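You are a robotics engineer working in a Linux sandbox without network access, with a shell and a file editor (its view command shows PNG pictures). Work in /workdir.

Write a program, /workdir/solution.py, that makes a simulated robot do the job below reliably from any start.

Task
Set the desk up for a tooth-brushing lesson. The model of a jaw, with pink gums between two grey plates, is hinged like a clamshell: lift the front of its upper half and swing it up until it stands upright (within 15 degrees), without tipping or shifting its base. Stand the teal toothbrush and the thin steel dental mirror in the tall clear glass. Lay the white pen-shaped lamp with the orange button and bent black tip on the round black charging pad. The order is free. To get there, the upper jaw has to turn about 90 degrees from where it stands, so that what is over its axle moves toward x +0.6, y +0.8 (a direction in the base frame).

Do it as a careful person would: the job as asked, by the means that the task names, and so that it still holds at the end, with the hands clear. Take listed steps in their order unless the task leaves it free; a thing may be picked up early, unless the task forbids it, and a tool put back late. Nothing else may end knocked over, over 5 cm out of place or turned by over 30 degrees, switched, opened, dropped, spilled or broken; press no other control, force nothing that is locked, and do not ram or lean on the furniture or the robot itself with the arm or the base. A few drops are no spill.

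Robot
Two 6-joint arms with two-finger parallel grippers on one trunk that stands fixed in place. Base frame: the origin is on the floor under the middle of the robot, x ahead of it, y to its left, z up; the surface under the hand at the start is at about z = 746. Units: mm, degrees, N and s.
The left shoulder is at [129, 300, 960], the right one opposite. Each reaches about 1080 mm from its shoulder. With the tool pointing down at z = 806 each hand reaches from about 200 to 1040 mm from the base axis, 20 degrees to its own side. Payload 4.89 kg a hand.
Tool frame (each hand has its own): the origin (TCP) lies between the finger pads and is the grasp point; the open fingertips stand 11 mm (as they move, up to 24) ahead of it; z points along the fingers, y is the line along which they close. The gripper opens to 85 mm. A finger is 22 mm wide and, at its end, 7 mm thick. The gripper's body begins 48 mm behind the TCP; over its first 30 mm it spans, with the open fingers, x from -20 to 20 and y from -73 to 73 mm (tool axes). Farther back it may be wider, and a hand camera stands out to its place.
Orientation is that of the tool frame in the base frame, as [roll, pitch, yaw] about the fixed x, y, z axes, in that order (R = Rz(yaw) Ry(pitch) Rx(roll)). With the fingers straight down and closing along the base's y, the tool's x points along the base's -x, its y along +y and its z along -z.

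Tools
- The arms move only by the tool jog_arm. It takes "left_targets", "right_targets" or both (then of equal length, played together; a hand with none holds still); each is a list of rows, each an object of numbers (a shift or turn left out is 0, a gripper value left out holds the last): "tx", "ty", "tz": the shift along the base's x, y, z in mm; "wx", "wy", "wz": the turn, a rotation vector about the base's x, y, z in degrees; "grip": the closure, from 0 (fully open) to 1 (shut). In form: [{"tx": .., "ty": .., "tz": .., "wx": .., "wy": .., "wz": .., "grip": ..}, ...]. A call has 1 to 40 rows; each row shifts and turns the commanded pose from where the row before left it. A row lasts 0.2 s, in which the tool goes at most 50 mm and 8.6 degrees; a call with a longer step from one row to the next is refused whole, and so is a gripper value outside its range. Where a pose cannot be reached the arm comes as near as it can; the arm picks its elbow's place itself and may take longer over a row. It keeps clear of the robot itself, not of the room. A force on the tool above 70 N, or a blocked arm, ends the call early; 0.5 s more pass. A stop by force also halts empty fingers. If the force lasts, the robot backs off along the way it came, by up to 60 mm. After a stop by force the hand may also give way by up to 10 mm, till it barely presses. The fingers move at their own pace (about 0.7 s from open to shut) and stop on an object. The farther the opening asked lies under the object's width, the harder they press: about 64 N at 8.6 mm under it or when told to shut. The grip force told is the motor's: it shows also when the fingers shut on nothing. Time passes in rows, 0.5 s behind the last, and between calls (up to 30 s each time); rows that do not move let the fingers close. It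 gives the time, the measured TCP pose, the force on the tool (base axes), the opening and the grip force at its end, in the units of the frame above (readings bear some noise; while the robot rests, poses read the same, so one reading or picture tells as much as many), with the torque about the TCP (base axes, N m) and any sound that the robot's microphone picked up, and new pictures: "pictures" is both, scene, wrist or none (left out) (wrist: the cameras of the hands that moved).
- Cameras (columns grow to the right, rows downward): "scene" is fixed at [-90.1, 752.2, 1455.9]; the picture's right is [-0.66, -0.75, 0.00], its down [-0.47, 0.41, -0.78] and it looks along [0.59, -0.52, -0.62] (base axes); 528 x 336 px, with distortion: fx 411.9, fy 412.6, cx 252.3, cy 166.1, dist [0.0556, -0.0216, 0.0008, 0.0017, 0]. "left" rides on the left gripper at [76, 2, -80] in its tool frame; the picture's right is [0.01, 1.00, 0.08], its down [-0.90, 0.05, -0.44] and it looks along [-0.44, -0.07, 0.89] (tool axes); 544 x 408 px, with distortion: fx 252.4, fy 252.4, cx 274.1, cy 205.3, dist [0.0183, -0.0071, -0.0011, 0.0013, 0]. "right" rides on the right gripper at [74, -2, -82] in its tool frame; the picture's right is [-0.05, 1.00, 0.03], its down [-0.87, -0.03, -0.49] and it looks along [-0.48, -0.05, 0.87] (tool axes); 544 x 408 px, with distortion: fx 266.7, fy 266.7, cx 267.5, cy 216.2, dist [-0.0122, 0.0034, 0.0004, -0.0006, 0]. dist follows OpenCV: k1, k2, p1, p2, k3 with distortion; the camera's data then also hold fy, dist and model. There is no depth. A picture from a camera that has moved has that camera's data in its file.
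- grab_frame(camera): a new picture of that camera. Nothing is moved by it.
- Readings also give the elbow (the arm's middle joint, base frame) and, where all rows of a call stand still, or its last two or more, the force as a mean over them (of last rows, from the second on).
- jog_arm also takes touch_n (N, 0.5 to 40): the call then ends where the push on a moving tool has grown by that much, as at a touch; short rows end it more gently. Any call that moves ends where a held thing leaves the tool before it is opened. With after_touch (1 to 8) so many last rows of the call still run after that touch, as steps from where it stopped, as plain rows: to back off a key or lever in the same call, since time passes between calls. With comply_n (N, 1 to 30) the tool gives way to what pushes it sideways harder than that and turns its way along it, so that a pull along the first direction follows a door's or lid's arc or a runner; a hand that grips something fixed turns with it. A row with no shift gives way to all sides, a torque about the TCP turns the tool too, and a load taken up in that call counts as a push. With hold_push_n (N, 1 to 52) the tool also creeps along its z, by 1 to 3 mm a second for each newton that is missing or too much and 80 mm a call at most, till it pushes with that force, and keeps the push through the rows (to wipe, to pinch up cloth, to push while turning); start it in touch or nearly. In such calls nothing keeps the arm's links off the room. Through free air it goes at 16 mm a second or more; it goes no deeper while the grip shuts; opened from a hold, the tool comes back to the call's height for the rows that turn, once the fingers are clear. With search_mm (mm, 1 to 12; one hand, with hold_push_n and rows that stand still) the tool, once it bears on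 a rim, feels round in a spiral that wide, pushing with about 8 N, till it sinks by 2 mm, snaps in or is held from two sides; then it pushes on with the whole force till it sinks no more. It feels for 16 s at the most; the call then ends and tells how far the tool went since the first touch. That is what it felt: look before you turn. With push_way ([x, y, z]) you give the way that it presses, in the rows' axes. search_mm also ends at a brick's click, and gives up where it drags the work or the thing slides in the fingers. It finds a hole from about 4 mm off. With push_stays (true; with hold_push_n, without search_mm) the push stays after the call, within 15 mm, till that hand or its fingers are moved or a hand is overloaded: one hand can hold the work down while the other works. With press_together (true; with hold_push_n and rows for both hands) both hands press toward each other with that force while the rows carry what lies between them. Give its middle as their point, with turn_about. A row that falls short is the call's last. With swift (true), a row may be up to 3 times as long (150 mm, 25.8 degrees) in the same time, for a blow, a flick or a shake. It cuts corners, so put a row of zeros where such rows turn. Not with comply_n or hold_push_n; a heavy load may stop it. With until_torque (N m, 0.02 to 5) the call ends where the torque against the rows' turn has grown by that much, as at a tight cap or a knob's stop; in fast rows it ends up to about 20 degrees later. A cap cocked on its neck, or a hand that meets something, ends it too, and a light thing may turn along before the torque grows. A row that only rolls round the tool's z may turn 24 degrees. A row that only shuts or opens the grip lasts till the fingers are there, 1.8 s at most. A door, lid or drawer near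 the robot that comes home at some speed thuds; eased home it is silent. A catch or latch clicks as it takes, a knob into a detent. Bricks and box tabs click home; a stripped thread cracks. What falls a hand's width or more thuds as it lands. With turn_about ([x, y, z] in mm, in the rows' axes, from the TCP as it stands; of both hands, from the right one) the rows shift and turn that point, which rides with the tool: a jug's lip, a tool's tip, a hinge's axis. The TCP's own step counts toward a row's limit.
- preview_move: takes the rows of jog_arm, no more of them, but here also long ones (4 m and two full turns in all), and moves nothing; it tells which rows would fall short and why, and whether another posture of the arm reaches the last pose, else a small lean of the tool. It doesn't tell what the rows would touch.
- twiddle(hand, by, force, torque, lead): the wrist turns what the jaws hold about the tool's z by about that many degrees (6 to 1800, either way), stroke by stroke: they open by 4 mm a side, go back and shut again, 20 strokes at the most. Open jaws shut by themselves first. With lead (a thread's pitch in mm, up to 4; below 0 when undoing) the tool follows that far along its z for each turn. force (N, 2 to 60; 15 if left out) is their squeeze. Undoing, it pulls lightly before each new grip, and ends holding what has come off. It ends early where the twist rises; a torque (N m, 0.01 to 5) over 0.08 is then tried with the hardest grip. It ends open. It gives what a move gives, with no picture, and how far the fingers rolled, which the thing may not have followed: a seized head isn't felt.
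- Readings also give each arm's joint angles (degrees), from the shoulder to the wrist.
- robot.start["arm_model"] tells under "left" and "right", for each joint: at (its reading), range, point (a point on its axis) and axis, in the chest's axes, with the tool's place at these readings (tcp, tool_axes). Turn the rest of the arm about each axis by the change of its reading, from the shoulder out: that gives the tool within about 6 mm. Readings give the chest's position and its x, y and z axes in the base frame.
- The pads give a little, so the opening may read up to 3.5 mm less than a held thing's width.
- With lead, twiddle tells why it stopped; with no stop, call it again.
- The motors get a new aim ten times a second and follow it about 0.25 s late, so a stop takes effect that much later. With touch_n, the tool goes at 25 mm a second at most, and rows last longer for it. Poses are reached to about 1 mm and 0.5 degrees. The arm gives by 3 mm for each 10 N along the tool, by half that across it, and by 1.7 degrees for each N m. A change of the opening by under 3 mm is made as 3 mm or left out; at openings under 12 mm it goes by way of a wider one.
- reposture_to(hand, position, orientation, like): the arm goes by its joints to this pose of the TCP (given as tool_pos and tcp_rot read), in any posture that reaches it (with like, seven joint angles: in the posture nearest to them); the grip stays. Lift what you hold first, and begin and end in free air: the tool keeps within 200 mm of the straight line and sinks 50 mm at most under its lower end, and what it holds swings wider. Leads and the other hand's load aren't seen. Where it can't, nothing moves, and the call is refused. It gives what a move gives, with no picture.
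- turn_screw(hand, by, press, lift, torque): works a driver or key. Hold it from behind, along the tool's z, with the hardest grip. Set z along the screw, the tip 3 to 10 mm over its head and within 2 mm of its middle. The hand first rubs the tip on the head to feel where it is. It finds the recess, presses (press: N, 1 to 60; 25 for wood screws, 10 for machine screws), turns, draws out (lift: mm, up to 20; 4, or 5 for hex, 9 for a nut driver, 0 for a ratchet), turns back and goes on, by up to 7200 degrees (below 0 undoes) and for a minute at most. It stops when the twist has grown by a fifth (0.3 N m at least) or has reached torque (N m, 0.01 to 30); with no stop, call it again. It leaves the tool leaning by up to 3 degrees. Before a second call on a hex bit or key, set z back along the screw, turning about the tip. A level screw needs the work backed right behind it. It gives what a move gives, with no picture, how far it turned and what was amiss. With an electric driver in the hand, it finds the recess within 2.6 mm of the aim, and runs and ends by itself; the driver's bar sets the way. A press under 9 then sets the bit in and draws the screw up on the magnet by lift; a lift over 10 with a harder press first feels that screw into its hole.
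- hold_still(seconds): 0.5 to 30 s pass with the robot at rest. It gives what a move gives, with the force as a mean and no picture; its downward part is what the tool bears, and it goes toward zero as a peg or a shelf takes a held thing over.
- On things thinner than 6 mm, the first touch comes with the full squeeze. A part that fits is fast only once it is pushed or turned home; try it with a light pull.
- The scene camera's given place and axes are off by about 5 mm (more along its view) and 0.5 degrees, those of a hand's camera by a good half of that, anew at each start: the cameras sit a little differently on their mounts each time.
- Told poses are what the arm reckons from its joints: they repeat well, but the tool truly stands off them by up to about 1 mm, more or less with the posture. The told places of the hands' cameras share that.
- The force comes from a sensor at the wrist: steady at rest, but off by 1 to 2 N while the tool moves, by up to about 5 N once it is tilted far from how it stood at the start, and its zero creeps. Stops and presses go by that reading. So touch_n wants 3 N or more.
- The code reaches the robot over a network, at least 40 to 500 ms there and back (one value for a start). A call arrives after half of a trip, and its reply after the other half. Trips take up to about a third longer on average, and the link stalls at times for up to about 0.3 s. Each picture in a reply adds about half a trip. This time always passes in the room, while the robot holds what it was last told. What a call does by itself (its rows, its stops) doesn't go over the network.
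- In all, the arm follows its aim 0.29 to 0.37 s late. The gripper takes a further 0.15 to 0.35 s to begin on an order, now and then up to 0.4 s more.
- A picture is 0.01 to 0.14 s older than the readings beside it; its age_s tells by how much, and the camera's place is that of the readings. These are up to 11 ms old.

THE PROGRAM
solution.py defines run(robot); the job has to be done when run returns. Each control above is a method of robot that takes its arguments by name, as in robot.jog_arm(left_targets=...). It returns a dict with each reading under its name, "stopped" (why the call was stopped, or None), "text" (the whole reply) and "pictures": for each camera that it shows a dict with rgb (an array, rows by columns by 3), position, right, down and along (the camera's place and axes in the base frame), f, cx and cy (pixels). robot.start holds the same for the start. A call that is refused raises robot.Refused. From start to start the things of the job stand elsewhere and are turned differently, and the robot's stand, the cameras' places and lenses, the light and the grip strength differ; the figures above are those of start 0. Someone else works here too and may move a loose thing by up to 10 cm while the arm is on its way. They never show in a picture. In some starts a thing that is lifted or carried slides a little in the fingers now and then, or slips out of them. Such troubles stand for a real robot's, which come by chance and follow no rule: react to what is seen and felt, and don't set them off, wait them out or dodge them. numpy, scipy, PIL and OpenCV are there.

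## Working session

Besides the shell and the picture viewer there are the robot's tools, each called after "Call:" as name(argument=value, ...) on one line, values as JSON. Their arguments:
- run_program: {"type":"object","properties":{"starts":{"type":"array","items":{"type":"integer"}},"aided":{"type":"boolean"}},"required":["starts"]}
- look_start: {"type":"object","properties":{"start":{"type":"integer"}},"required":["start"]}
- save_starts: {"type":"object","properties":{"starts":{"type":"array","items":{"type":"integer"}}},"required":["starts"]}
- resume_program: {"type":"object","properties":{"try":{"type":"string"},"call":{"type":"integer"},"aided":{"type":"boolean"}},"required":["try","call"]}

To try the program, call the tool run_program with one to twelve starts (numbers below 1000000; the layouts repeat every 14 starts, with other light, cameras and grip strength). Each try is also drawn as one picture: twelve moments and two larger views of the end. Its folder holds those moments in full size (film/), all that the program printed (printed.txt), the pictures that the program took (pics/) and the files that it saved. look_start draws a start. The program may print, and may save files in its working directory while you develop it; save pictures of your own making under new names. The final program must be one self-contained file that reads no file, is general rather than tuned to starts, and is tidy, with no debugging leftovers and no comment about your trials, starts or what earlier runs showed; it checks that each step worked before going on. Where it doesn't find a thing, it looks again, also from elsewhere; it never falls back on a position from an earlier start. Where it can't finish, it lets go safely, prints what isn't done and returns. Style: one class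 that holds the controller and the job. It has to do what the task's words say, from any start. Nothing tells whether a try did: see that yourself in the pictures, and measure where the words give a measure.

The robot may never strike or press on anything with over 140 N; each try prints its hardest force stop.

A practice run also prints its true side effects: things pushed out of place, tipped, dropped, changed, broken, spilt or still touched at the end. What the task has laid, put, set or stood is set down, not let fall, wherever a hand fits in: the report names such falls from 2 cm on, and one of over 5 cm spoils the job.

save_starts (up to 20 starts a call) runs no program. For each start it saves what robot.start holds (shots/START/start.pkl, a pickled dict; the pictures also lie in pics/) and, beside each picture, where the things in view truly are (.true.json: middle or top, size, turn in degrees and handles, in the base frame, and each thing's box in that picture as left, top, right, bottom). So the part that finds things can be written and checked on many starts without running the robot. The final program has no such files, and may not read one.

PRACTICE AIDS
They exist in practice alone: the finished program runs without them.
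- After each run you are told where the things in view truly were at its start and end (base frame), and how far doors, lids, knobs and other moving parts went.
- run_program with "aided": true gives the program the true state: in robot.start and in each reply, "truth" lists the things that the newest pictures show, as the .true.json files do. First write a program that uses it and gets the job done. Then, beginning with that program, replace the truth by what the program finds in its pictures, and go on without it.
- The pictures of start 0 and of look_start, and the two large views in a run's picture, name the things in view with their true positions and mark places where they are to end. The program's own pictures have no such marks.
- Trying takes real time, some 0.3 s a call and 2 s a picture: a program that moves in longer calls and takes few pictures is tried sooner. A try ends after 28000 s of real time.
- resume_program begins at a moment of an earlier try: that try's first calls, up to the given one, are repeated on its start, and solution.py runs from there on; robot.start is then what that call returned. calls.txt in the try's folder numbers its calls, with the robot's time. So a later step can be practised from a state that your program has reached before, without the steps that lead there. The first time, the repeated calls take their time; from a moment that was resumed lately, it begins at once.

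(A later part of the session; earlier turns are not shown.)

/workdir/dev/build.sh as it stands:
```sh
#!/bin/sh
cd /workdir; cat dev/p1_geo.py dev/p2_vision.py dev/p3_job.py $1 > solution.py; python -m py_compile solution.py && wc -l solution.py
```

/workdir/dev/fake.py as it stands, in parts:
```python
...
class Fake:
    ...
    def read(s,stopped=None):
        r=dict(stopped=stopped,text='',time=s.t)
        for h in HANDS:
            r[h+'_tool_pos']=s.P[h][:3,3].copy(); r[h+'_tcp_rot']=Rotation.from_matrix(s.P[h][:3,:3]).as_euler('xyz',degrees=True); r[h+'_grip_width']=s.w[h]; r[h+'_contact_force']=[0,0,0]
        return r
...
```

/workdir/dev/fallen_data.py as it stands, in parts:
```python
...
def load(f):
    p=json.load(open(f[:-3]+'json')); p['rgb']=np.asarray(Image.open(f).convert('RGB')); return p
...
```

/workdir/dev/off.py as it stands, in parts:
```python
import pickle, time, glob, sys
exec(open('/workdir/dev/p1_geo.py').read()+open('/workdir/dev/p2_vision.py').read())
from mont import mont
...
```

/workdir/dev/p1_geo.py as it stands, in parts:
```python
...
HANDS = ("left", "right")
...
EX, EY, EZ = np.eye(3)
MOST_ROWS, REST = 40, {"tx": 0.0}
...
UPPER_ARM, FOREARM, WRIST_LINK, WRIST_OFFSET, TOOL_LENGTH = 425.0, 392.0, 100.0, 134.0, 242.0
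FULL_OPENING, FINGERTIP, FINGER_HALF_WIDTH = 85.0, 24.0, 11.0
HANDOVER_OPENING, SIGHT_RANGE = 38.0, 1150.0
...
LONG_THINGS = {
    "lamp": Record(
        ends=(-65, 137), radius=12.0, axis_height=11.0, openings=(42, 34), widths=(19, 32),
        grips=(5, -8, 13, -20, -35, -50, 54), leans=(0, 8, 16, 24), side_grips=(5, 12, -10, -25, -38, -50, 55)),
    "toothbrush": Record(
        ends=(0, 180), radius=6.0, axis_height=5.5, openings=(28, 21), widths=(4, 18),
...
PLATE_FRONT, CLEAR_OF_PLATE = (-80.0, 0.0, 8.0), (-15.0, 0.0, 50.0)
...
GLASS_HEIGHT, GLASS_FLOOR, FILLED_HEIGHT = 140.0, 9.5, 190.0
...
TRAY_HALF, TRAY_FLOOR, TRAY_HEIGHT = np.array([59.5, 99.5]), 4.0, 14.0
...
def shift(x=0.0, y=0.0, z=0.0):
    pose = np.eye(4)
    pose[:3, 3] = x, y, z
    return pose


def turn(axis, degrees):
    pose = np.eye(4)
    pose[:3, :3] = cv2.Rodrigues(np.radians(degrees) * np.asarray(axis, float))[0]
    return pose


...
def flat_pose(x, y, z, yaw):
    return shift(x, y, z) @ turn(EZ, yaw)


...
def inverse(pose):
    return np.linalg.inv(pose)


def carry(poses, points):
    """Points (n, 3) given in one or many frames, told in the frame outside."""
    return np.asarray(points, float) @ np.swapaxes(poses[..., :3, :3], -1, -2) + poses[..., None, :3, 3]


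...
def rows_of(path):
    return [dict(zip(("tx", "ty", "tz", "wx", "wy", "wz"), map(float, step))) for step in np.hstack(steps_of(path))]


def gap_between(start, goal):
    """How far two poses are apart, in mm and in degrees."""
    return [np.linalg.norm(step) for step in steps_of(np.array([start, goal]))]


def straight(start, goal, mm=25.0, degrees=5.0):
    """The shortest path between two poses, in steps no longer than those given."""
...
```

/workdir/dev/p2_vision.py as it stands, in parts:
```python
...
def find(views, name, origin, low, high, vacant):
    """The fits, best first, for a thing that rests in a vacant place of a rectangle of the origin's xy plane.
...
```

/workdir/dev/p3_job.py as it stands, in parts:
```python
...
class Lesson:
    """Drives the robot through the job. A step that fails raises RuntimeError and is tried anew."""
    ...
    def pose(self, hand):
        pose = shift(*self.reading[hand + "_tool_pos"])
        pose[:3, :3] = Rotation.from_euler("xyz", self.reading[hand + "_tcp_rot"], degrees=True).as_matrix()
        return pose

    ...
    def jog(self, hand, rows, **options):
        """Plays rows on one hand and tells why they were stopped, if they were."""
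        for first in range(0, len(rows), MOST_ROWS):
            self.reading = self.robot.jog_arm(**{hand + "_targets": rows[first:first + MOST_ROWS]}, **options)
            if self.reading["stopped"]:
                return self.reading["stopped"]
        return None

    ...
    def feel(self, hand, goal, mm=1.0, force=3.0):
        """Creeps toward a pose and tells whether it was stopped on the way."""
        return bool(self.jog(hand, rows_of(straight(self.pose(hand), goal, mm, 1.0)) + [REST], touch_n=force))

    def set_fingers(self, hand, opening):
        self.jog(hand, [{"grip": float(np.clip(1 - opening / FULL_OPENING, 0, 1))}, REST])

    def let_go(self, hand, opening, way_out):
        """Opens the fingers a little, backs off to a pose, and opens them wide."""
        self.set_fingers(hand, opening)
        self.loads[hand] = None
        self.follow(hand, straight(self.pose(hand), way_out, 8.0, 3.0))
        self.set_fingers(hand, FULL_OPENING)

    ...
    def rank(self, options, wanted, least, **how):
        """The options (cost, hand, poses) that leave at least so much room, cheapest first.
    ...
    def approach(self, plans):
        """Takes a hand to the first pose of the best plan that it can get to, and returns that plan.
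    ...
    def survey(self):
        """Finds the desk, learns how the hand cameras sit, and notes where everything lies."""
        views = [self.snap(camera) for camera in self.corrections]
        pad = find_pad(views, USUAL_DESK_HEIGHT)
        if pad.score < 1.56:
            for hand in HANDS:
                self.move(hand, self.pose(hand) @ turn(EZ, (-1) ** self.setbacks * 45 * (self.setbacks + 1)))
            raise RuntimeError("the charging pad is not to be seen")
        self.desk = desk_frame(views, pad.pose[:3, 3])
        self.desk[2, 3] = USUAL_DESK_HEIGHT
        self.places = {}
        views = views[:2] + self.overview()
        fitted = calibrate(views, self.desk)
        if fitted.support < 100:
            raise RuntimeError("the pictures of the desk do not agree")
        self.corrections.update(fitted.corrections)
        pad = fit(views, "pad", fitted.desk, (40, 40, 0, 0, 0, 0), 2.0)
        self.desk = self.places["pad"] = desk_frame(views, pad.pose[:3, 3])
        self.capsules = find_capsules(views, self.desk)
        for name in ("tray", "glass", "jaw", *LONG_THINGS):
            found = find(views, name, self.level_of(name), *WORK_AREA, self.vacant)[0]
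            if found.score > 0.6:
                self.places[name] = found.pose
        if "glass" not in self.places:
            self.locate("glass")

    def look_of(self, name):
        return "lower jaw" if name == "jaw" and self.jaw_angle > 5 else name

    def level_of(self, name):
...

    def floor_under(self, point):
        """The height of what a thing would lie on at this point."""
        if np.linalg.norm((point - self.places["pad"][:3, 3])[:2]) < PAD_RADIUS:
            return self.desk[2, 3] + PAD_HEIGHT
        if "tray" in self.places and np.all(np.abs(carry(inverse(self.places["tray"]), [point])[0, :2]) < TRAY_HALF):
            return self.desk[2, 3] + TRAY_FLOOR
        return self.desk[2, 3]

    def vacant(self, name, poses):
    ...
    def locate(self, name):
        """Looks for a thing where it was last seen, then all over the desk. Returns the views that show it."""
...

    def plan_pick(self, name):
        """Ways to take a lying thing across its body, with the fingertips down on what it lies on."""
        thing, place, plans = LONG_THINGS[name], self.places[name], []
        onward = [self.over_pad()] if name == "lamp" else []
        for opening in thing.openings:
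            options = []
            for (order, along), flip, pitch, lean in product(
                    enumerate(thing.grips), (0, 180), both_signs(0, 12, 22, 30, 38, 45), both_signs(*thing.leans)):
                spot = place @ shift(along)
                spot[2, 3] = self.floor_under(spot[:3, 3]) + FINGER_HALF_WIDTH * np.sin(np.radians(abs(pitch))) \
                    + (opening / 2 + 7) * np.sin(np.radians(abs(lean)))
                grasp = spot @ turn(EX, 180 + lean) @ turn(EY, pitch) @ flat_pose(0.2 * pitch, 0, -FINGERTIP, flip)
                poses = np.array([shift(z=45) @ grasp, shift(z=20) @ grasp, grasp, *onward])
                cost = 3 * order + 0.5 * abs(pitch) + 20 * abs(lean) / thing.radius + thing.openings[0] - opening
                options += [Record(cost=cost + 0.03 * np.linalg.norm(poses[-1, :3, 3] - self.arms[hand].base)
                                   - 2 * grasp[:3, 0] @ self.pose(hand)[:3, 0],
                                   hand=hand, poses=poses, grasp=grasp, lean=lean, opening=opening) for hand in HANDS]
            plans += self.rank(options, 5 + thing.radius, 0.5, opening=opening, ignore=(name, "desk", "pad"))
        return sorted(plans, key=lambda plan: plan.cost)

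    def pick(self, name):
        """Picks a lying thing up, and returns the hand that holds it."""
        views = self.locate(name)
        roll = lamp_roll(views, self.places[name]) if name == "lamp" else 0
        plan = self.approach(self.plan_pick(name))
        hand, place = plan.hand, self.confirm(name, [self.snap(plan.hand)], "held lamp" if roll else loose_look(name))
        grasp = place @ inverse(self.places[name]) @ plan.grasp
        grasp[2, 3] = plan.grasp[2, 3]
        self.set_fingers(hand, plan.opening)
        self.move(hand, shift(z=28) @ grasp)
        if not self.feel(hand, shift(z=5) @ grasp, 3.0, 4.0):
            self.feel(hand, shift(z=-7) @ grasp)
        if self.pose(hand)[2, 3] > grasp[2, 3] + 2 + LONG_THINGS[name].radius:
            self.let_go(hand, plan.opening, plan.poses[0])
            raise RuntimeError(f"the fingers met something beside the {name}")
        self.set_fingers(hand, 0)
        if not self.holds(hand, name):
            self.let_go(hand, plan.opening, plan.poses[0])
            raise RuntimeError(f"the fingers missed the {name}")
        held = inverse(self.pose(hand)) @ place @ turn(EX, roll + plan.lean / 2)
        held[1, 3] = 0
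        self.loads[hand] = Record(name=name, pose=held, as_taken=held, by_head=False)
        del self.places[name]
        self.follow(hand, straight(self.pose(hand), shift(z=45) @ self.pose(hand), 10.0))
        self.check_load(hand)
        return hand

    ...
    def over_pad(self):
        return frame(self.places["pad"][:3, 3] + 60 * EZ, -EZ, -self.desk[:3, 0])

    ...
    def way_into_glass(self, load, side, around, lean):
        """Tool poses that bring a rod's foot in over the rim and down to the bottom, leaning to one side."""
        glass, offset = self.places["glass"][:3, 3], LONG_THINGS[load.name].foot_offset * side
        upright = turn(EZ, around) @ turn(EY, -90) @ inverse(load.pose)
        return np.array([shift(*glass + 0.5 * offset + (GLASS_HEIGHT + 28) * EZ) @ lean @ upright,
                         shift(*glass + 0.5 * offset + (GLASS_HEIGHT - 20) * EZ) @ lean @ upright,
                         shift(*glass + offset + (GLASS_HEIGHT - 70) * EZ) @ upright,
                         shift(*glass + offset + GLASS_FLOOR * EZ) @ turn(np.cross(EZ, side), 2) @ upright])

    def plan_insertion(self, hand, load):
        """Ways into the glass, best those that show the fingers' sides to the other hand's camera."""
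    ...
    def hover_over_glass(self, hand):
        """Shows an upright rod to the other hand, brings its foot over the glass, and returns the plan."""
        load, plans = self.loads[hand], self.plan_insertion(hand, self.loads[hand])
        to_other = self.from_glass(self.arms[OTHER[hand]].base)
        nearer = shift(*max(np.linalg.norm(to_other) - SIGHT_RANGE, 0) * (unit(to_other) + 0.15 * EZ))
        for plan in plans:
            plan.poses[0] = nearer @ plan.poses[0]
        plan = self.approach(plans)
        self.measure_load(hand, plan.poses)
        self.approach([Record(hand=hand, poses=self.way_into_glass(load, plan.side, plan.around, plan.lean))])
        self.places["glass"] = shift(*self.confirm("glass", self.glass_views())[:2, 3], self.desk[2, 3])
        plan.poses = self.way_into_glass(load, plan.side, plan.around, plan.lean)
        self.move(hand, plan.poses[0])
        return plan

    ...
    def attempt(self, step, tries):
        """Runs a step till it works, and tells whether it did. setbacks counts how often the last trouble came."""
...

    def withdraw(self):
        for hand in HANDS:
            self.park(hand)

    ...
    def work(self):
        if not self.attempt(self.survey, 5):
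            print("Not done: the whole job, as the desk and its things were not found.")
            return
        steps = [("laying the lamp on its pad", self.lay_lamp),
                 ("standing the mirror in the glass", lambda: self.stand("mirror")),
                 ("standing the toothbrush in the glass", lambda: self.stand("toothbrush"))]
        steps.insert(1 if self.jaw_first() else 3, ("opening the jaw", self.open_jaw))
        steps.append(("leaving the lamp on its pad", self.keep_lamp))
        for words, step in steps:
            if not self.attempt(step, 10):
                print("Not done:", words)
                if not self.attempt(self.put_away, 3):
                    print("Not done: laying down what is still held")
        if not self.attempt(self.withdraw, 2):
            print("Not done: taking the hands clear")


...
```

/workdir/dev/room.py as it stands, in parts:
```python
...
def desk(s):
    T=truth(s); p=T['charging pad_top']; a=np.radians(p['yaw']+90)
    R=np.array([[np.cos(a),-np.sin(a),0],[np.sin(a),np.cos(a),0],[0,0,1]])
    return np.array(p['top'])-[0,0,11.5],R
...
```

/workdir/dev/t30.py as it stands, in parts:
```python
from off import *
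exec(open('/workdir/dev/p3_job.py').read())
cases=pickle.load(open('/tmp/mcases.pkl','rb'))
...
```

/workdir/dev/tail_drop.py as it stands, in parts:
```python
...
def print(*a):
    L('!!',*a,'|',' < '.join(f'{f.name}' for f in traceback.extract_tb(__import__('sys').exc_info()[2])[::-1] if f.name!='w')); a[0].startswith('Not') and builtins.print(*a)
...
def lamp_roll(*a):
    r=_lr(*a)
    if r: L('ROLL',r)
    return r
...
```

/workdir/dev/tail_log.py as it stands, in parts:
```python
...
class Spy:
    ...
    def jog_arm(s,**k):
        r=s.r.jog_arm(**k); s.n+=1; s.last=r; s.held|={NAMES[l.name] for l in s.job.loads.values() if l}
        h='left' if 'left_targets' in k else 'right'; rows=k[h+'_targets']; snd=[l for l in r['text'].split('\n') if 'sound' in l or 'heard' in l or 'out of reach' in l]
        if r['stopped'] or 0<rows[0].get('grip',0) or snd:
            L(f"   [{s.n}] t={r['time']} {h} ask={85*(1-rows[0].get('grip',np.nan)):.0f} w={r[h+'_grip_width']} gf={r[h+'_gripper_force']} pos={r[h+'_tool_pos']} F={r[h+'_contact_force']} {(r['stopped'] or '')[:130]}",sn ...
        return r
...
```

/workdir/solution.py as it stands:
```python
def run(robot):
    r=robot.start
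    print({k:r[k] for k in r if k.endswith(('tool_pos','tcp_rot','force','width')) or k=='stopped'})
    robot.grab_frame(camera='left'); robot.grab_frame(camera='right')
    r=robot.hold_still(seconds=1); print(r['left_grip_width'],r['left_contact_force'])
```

```bash
cd /workdir/dev && cat tail_drop.py | head -60; python - <<'E'
def sub(t,a,b,n=1):
    assert t.count(a)==n,(a,t.count(a)); return t.replace(a,b)
g=open('p1_geo.py').read(); open('p1_022.py','w').write(g)
g=sub(g,"FULL_OPENING, FINGERTIP, FINGER_HALF_WIDTH = 85.0, 24.0, 11.0","FULL_OPENING, FINGERTIP, FINGER_HALF_WIDTH, FINGER_BACK = 85.0, 24.0, 11.0, 7.0")
open('p1_geo.py','w').write(g)
j=open('p3_job.py').read()
j=sub(j,'''    def floor_under(self, point):''','''    def in_tray(self, point):
        return "tray" in self.places and all(np.abs(carry(inverse(self.places["tray"]), [point])[0, :2]) < TRAY_HALF)

    def floor_under(self, point):''')
j=sub(j,'''        if "tray" in self.places and np.all(np.abs(carry(inverse(self.places["tray"]), [point])[0, :2]) < TRAY_HALF):
            return self.desk[2, 3] + TRAY_FLOOR
        return self.desk[2, 3]
''','''        return self.desk[2, 3] + TRAY_FLOOR * self.in_tray(point)
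''')
j=sub(j,'''    def plan_pick(self, name):
        """Ways to take a lying thing across its body, with the fingertips down on what it lies on."""
        thing, place, plans = LONG_THINGS[name], self.places[name], []
        onward = [self.over_pad()] if name == "lamp" else []
        for opening in thing.openings:
''','''    def lies_in_tray(self, name):
        return self.in_tray(carry(self.places[name], [LOOKS[name].middle])[0])

    def plan_pick(self, name, on_top=False):
        """Ways to take a lying thing across its body, with the fingertips down on what it lies on,
        or else to set the shut fingers on top of it."""
        thing, place, plans = LONG_THINGS[name], self.places[name], []
        onward = [self.over_pad()] if name == "lamp" else []
        extra = FINGER_BACK if self.lies_in_tray(name) and not on_top else 0
        for opening in (0,) if on_top else thing.openings:
''')
j=sub(j,'''                    + (opening / 2 + 7) * np.sin(np.radians(abs(lean)))
''','''                    + (opening / 2 + 7) * np.sin(np.radians(abs(lean))) + 2 * thing.radius * on_top
''')
j=sub(j,'''            plans += self.rank(options, 5 + thing.radius, 0.5, opening=opening, ignore=(name, "desk", "pad"))
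        return sorted(plans, key=lambda plan: plan.cost)
''','''            plans += self.rank(options, extra + 5 + thing.radius, extra + 0.5,
                               opening=opening, ignore=(name, "desk", "pad"))
        return sorted(plans, key=lambda plan: plan.cost)

    def draw_from_wall(self, name):
        """Slides a thing toward the tray's middle, with the shut fingers resting on it."""
        plan = self.approach(self.plan_pick(name, on_top=True))
        hand, across = plan.hand, self.places[name][:3, 1]
        pull = shift(*30 * across * np.sign(across @ (self.places["tray"] - plan.grasp)[:3, 3]))
        self.set_fingers(hand, 0)
        if self.feel(hand, shift(z=-7) @ plan.grasp, 2.0):
            self.feel(hand, pull @ self.pose(hand), 3.0, 12.0, hold_push_n=4.0, push_way=[0, 0, -1])
        self.let_go(hand, 0, shift(z=45) @ self.pose(hand))
''')
j=sub(j,'''        views = self.locate(name)
        roll = lamp_roll(views, self.places[name]) if name == "lamp" else 0
''','''        views = self.locate(name)
        if self.lies_in_tray(name) and not self.plan_pick(name):
            self.draw_from_wall(name)
            views = self.locate(name)
        roll = lamp_roll(views, self.places[name]) if name == "lamp" else 0
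''')
j=sub(j,'''            self.feel(hand, pull @ self.pose(hand), 3.0, 12.0, hold_push_n=4.0, push_way=[0, 0, -1])
''','''            self.jog(hand, rows_of(straight(np.eye(4), pull, 3.0)), hold_push_n=4.0, push_way=[0, 0, -1])
''')
# the tray may have been moved, too
j=sub(j,'''                self.places[name] = found.pose
                return views
''','''                self.places[name] = found.pose
                if name in LONG_THINGS:
                    tray = find(views, "tray", self.desk, around - 230, around + 230, self.vacant)[0]
                    if tray.score > 1.5:
                        self.places["tray"] = tray.pose
                return views
''')
j=sub(j,'''        upright = turn(EZ, around) @ turn(EY, -90) @ inverse(load.pose)
        return np.array([shift(*glass + 0.5 * offset + (GLASS_HEIGHT + 28) * EZ) @ lean @ upright,
                         shift(*glass + 0.5 * offset + (GLASS_HEIGHT - 20) * EZ) @ lean @ upright,
''','''        mouth = glass + (11 if self.in_glass else 5) * side + GLASS_HEIGHT * EZ
        upright = turn(EZ, around) @ turn(EY, -90) @ inverse(load.pose)
        return np.array([shift(*mouth + 28 * EZ) @ lean @ upright, shift(*mouth - 20 * EZ) @ lean @ upright,
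''')
j=sub(j,'''        self.approach([Record(hand=hand, poses=self.way_into_glass(load, plan.side, plan.around, plan.lean))])
''','''        plans = self.plan_insertion(hand, load)
        plan = self.approach(sorted(plans, key=lambda plan: plan.cost + gap_between(self.pose(hand), plan.poses[0])[1]))
''')
j=sub(j,'''        for words, step in steps:
            if not self.attempt(step, 10):
                print("Not done:", words)
                if not self.attempt(self.put_away, 3):
                    print("Not done: laying down what is still held")
''','''        for tries in (9, 4):
            steps = [(words, step) for words, step in steps if not self.carry_out(step, tries)]
        for words, _ in steps:
            print("Not done:", words)
''')
j=sub(j,'''    def withdraw(self):''','''    def carry_out(self, step, tries):
        """Attempts a step, and tells whether it worked. If not, what is still held is laid down."""
        done = self.attempt(step, tries)
        if not done and not self.attempt(self.put_away, 3):
            print("Not done: laying down what is still held")
        return done

    def withdraw(self):''')
open('p3_job.py','w').write(j)
E
grep -n "grab" /workdir/runs/022_start79/calls.txt | sed -n 16,19p;  grep -n "grab" /workdir/runs/022_start77/calls.txt | sed -n 16,19p; sed -n 63,72p /workdir/runs/022_start79/calls.txt
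```

```text
# ================= development logging =================
import pickle, time, traceback, builtins, functools
np.set_printoptions(suppress=True,precision=1,linewidth=200)
_out=open('dev.txt','w')
def L(*a): builtins.print(*a,file=_out,flush=True)
def print(*a):
    L('!!',*a,'|',' < '.join(f'{f.name}' for f in traceback.extract_tb(__import__('sys').exc_info()[2])[::-1] if f.name!='w')); a[0].startswith('Not') and builtins.print(*a)
NAMES={'lamp':'curing light','toothbrush':'toothbrush','mirror':'mouth mirror','glass':'tall glass','jaw':'upper jaw','tray':'instrument tray','pad':'charging pad_top'}
def _true(T,name):
    t=T[NAMES[name]]
    if name=='pad': return flat_pose(*t['top'][:2],t['top'][2]-11.5,t['yaw']+90)
    if name=='tray': return flat_pose(*t['centre'][:2],t['foot_top_z'][0],t['yaw'])
    if name=='glass': return shift(*t['centre'][:2],t['centre'][2]-70)
    if name=='jaw': return flat_pose(*t['pivot'],np.degrees(np.arctan2(t['axis'][1],t['axis'][0]))-90)
    th=LONG_THINGS[name]
    return flat_pose(*t['centre'][:2],t['foot_top_z'][0]+th.axis_height,t['yaw'])@shift(-np.mean(th.ends),4 if name=='lamp' else 0)
def _err(T,name,pose):
    if NAMES[name] not in T: return pose[:3,3]
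    m=shift(*LOOKS[name].middle); d=inverse(_true(T,name)@m)@pose@m; return np.r_[d[:3,3],0 if name=='glass' else yaw_of(d)]
class Spy:
    def __init__(s, robot):
        s.r=robot; s.start={k:v for k,v in robot.start.items() if k!='truth'}; s.Refused=robot.Refused; s.T={}; s.log=[]; s.last=robot.start; s.n=0; s.job=None; s.seen={}; s.held=set(); s.upd(robot.start); s.fits=[]
    def upd(s,r):
        s.fresh=[]
        for t in r.get('truth',[]) or []:
            k=t['name']+('_top' if 'top' in t else '')
            if k in s.T and 'centre' in t and k not in ('cement capsule','curing light button','upper jaw') and np.linalg.norm(np.subtract(t['centre'],s.T[k]['centre']))>2.9 and k not in s.held: L(f'   MOVED {k} {s.T[k]["centre"]} {s.T[k].get("yaw")} -> {t["centre"]} {t.get("yaw")} tilt {t.get("tilt")} calls {s.seen[k]}..{s.n}')
            s.T[k]=t; s.fresh.append(k); s.seen[k]=s.n; s.held.discard(k)
        if s.job: s.held|={NAMES[l.name] for l in s.job.loads.values() if l}
    def grab_frame(s,camera):
        r=s.r.grab_frame(camera=camera); s.n+=1; s.upd(r); j=s.job
        tag='/'.join(f.name for f in traceback.extract_stack() if hasattr(Lesson,f.name) and f.name not in('work','attempt','snap','look'))
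        s.log.append(dict(tag=tag,cam=camera,n=s.n,pic=r['pictures'][camera],T=dict(s.T),fresh=s.fresh,read={k:v for k,v in s.last.items() if k not in('pictures','truth','text','arm_model')},
            loads={h:(l.name,l.pose.copy()) for h,l in j.loads.items() if l}, places={k:v.copy() for k,v in j.places.items()},cor=dict(j.corrections),desk=j.desk))
        return r
    def preview_move(s,**k):
        r=s.r.preview_move(**k); s.n+=1
        if 'every row is in reach' not in r['text']: L('   preview:',r['text'][:110])
        return r
    def jog_arm(s,**k):
        r=s.r.jog_arm(**k); s.n+=1; s.last=r; s.held|={NAMES[l.name] for l in s.job.loads.values() if l}
        h='left' if 'left_targets' in k else 'right'; rows=k[h+'_targets']; snd=[l for l in r['text'].split('\n') if 'sound' in l or 'heard' in l or 'out of reach' in l]
        if r['stopped'] or 0<rows[0].get('grip',0) or snd:
            L(f"   [{s.n}] t={r['time']} {h} ask={85*(1-rows[0].get('grip',np.nan)):.0f} w={r[h+'_grip_width']} gf={r[h+'_gripper_force']} pos={r[h+'_tool_pos']} F={r[h+'_contact_force']} {(r['stopped'] or '')[:130]}",snd or '')
        return r
    def __getattr__(s,a): return getattr(s.r,a)
def _wrap(name,after):
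    f=getattr(Lesson,name)
    def w(s,*a,**k):
        s.robot.fits=[] if name!='locate' else s.robot.fits; r=None
        try: r=f(s,*a,**k); return r
        finally:
            try: L(f'[{s.robot.n}] t={s.robot.last["time"]} p{len(s.robot.log)-1}',name,*after(s,r,*a,**k))
            except Exception as e: L('log error',name,repr(e))
    setattr(Lesson,name,w)
def _best(s,n=None): return [(k,round(max(v for a,v in s.robot.fits if a==k),2)) for k in dict(s.robot.fits)]
def _load(s,r,hand,*a,**k):
    l=s.loads[hand]; P=s.pose(hand); c=carry(l.pose,[np.mean(LONG_THINGS[l.name].ends)*EX])[0]; t=s.robot.T.get(NAMES[l.name])
58:58 135.1 s grab_frame
63:63 146.3 s grab_frame
74:74 174.9 s grab_frame
77:77 178.8 s grab_frame
61:61 129.2 s grab_frame
64:64 135.5 s grab_frame
76:76 162.3 s grab_frame
79:79 165.5 s grab_frame
63 146.3 s grab_frame
64 148.3 s jog_arm
65 152.1 s jog_arm
66 153.5 s jog_arm
67 156.1 s jog_arm
68 164.5 s jog_arm
69 166.7 s jog_arm
70 169.2 s jog_arm
71 171.2 s jog_arm
72 171.7 s preview_move
```

```bash
cd /workdir && sed -n 64,74p runs/022_start77/calls.txt | tr '\n' ';'; echo; sed -n 64,74p runs/021_start62/calls.txt | tr '\n' ';'; diff dev/tail_log.py dev/tail_drop.py; cat > dev/tail_jaw.py <<'E'


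def run(robot):
    np.set_printoptions(suppress=True,precision=2,linewidth=200)
    s=Lesson.__new__(Lesson); s.robot=robot; s.reading=robot.start; h=min(HANDS,key=s.opening)
    def truth(r): return {t['name']:t for t in r['truth']}
    r=robot.jog_arm(**{h+'_targets':[REST,REST]},pictures='both'); T=truth(r); u=T['upper jaw']
    J=flat_pose(*u['pivot'],np.degrees(np.arctan2(u['axis'][1],u['axis'][0]))-90); R=J[:3,:3].T
    hold=inverse(J)@s.pose(h); print(h,hold[:3,3],hold[:3,2],R@r[h+'_contact_force'],R@r[h+'_moment'],r[h+'_gripper_force'])
    F=shift(*PLATE_FRONT)
    def P(a): return J@turn(EY,a)@F@shift(RAD(a))@turn(EY,OVER(a))@inverse(F)@hold
    def show(tag,r):
        T=truth(r); b=T.get('jaw model',{}); u=T.get('upper jaw',{})
        print(tag,u.get('now'),'pivot',u and (R@(u['pivot']-J[:3,3])).round(1),'tilt',b.get('tilt'),'F',(R@r[h+'_contact_force']).round(1),'My',(R@r[h+'_moment'])[1].round(2),r['stopped'] or '')
    last=s.pose(h)
    for a in range(0,GOAL,10):
        path=np.array([last]+[P(b) for b in np.linspace(a,min(a+10,GOAL),5)[1:]]); last=path[-1]
        show(a+10,robot.jog_arm(**{h+'_targets':rows_of(path)+[REST,REST]},pictures='both'))
    show('open',robot.jog_arm(**{h+'_targets':[dict(grip=0.14),REST]},pictures='both'))
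GOAL=90
RAD=lambda a:np.interp(a,(30,80),(0,4))
OVER=lambda a:min(3+a/16,np.interp(a,(40,90),(5.5,1)))
E
dev/build.sh dev/tail_jaw.py
```

```text
64 135.5 s grab_frame;65 137.2 s jog_arm;66 140.9 s jog_arm;67 142.0 s jog_arm;68 143.2 s jog_arm;69 145.6 s jog_arm;70 153.7 s jog_arm;71 155.7 s jog_arm;72 158.0 s jog_arm;73 159.7 s jog_arm;74 159.9 s preview_move;
64 139.2 s grab_frame;65 141.0 s jog_arm;66 144.6 s jog_arm;67 145.9 s jog_arm;68 147.2 s jog_arm;69 149.3 s jog_arm;70 157.6 s jog_arm;71 159.8 s jog_arm;72 162.2 s jog_arm;73 163.8 s jog_arm;74 164.2 s preview_move;93a94,118
> 
> 
> _jog=Spy.jog_arm
> def jog_arm(s,**k):
>     if 'rng' not in s.__dict__:
>         s.rng=np.random.default_rng(int(abs(s.start['left_tool_pos'][0])*10)); s.due={'lamp':7,'mirror':s.rng.integers(3,75),'toothbrush':s.rng.integers(3,75)}
>     h='left' if 'left_targets' in k else 'right'; rows=k[h+'_targets']; l=s.job.loads[h]
>     if l and l.name in s.due and len(k)==1 and 'grip' not in rows[0]:
>         n=s.due[l.name]
>         if n>=len(rows): s.due[l.name]-=len(rows)
>         else:
>             del s.due[l.name]; extra=[]
>             if l.name=='lamp':
>                 j=s.job; P=j.pose(h); n=0; best=None
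>                 for sg in (1,-1):
>                     for dx in (0,40,80):
>                         for dy in (0,-40,40):
>                             G=shift(*(j.desk[:3,:3]@(dx,dy,0)))@shift(z=j.desk[2,3]+105-P[2,3])@P@l.pose@turn(EX,sg*62)@inverse(l.pose)
>                             v=min(j.room(h,G[None])[0],40)+min(j.free_space(G[None,:3,3])[0],70)
>                             if best is None or v>best[0]: best=v,G
>                 path=j.route(h,best[1]); extra=rows_of(path) if path is not None else []
>             _jog(s,**{h+'_targets':(rows[:n]+extra)[:38]+[dict(grip=0.45),REST]}); r=dict(_jog(s,**{h+'_targets':[dict(grip=1.0),REST]}))
>             L('   !! DROP',l.name,l.by_head,carry(inverse(s.job.desk),[r[h+'_tool_pos']])[0]); r['stopped']='injected: the held thing left the tool'; return r
>     return _jog(s,**k)
> Spy.jog_arm=jog_arm
1530 solution.py
```

Call:
resume_program(try="022_start79", call=67, aided=true)

```text
start 79: the program ran to its end; ended at 182 s after 11 calls; force stops 0; side effects: none; picture: runs/025_start79/film.png
truly, at the start (base frame, mm): upper jaw middle [463.0, 179.0, 794.0], turned to -0.0 degrees (shut 0.0, open 95.0); toothbrush middle [455.0, 357.0, 754.0], turned 119.0 degrees; tall glass middle [603.0, 32.0, 816.0], turned 166.0 degrees; mouth mirror middle [442.0, 557.0, 754.0], turned 61.0 degrees; curing light middle [413.0, 70.0, 757.0], turned -10.0 degrees; charging pad top [500.0, -151.0, 758.0], turned -89.0 degrees; cement capsule middle [534.0, 335.0, 753.0], turned 153.0 degrees; cement capsule middle [574.0, 389.0, 753.0], turned -171.0 degrees; cement capsule middle [574.0, 357.0, 753.0], turned -171.0 degrees; mixing time dial middle [696.0, 336.0, 816.0], turned to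 -50.0 degrees (shut -50.0, open 50.0); sterilising start button middle [744.0, 446.0, 854.0], slid to -0.0 (shut 0.0, open 2.0); instrument tray middle [427.0, 557.0, 753.0], turned 164.0 degrees; cement capsule middle [581.0, 273.0, 753.0], turned -122.0 degrees; microwave time dial middle [522.0, 821.0, 1063.0], turned to 0.0 degrees (shut 0.0, open 330.0); jaw model middle [470.0, 184.0, 771.0], turned -57.0 degrees; mixer start button middle [702.0, 241.0, 811.0], slid to -0.0 (shut 0.0, open 2.0)
truly, at the end (base frame, mm): upper jaw middle [508.0, 210.0, 842.0], turned to 84.8 degrees (shut 0.0, open 95.0); toothbrush middle [455.0, 357.0, 754.0], turned 119.0 degrees; tall glass middle [603.0, 32.0, 816.0], turned 166.0 degrees; mouth mirror middle [442.0, 557.0, 754.0], turned 61.0 degrees; curing light middle [506.0, -165.0, 769.0], turned -55.0 degrees; charging pad top [500.0, -151.0, 758.0], turned -89.0 degrees; jaw model middle [475.0, 189.0, 771.0], turned -57.0 degrees; cement capsule middle [581.0, 273.0, 753.0], turned -122.0 degrees; mixer start button middle [702.0, 241.0, 811.0], slid to -0.0 (shut 0.0, open 2.0); mixing time dial middle [696.0, 336.0, 816.0], turned to -50.0 degrees (shut -50.0, open 50.0); wax heat dial middle [732.0, 97.0, 773.0], turned to 0.0 degrees (shut 0.0, open 120.0); capsule mixer hood middle [787.0, 292.0, 860.0], turned to -0.0 degrees (shut 0.0, open 85.0); capsule mixer middle [770.0, 292.0, 799.0], turned -89.0 degrees; bath lid middle [505.0, -421.0, 942.0], turned -89.0 degrees; sterilising start button middle [744.0, 446.0, 854.0], slid to -0.0 (shut 0.0, open 2.0); wax melting pot middle [801.0, 92.0, 784.0], turned -89.0 degrees
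truly, parts that move: upper jaw turns from 0 (shut) to 95 (open) degrees: -0 at the start, -0 to 84.8 on the way, 84.8 at the end; mixing time dial turns from -50 (shut) to 50 (open) degrees: -50 at the start, -50 to -50 on the way, -50 at the end; sterilising start button slides from 0 (shut) to 2 (open) mm: -0 at the start, -0 to -0 on the way, -0 at the end; microwave time dial turns from 0 (shut) to 330 (open) degrees: 0 at the start, 0 to 0 on the way, 0 at the end; mixer start button slides from 0 (shut) to 2 (open) mm: -0 at the start, -0 to -0 on the way, -0 at the end; microwave start button slides from 0 (shut) to 2 (open) mm: -0 at the start, -0 to -0 on the way, -0 at the end; capsule mixer hood turns from 0 (shut) to 85 (open) degrees: -0 at the start, -0 to -0 on the way, -0 at the end; curing light button slides from 0 (shut) to 2 (open) mm: -0 at the start, -0 to -0 on the way, -0 at the end
left [-85.34  -0.53  15.3 ] [ 0.69  0.01 -0.72] [ 1.71  0.81 -0.5 ] [-0.31  0.21 -0.1 ] 46.7
10 9.9 pivot [-0.5 -0.8  0. ] tilt 0 F [ 0.5  1.2 -2.5] My 0.11 
20 19.1 pivot [0. 0. 0.] tilt 0 F [ 0.6  1.5 -3.7] My 0.12 
30 29.1 pivot [ 0.8 -0.5  0. ] tilt 0 F [-0.4  1.  -3.7] My -0.1 
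40 39.4 pivot [ 0.8 -0.5  0. ] tilt 0 F [-1.5  1.1 -1.3] My -0.09 
50 47.8 pivot [ 3.1 -0.8  0. ] tilt 0 F [-2.2  0.7 -1.8] My -0.2 
60 57.1 pivot [ 4.4 -0.5  0. ] tilt 0 F [-2.2 -0.3  1.7] My -0.18 
70 66.1 pivot [ 5.8 -0.2  0. ] tilt 0 F [-4.9  1.6  5.8] My -0.32 
80 75.4 pivot [ 6.7 -0.7  0. ] tilt 0 F [-4.5 -0.3  9. ] My -0.12 
90 84.7 pivot [ 6.7 -0.7  0. ] tilt 0 F [-4.2  1.8 12.7] My -0.02 
open 84.8 pivot [ 6.7 -0.7  0. ] tilt 0 F [-1.9 -0.3 -1. ] My -0.12
```

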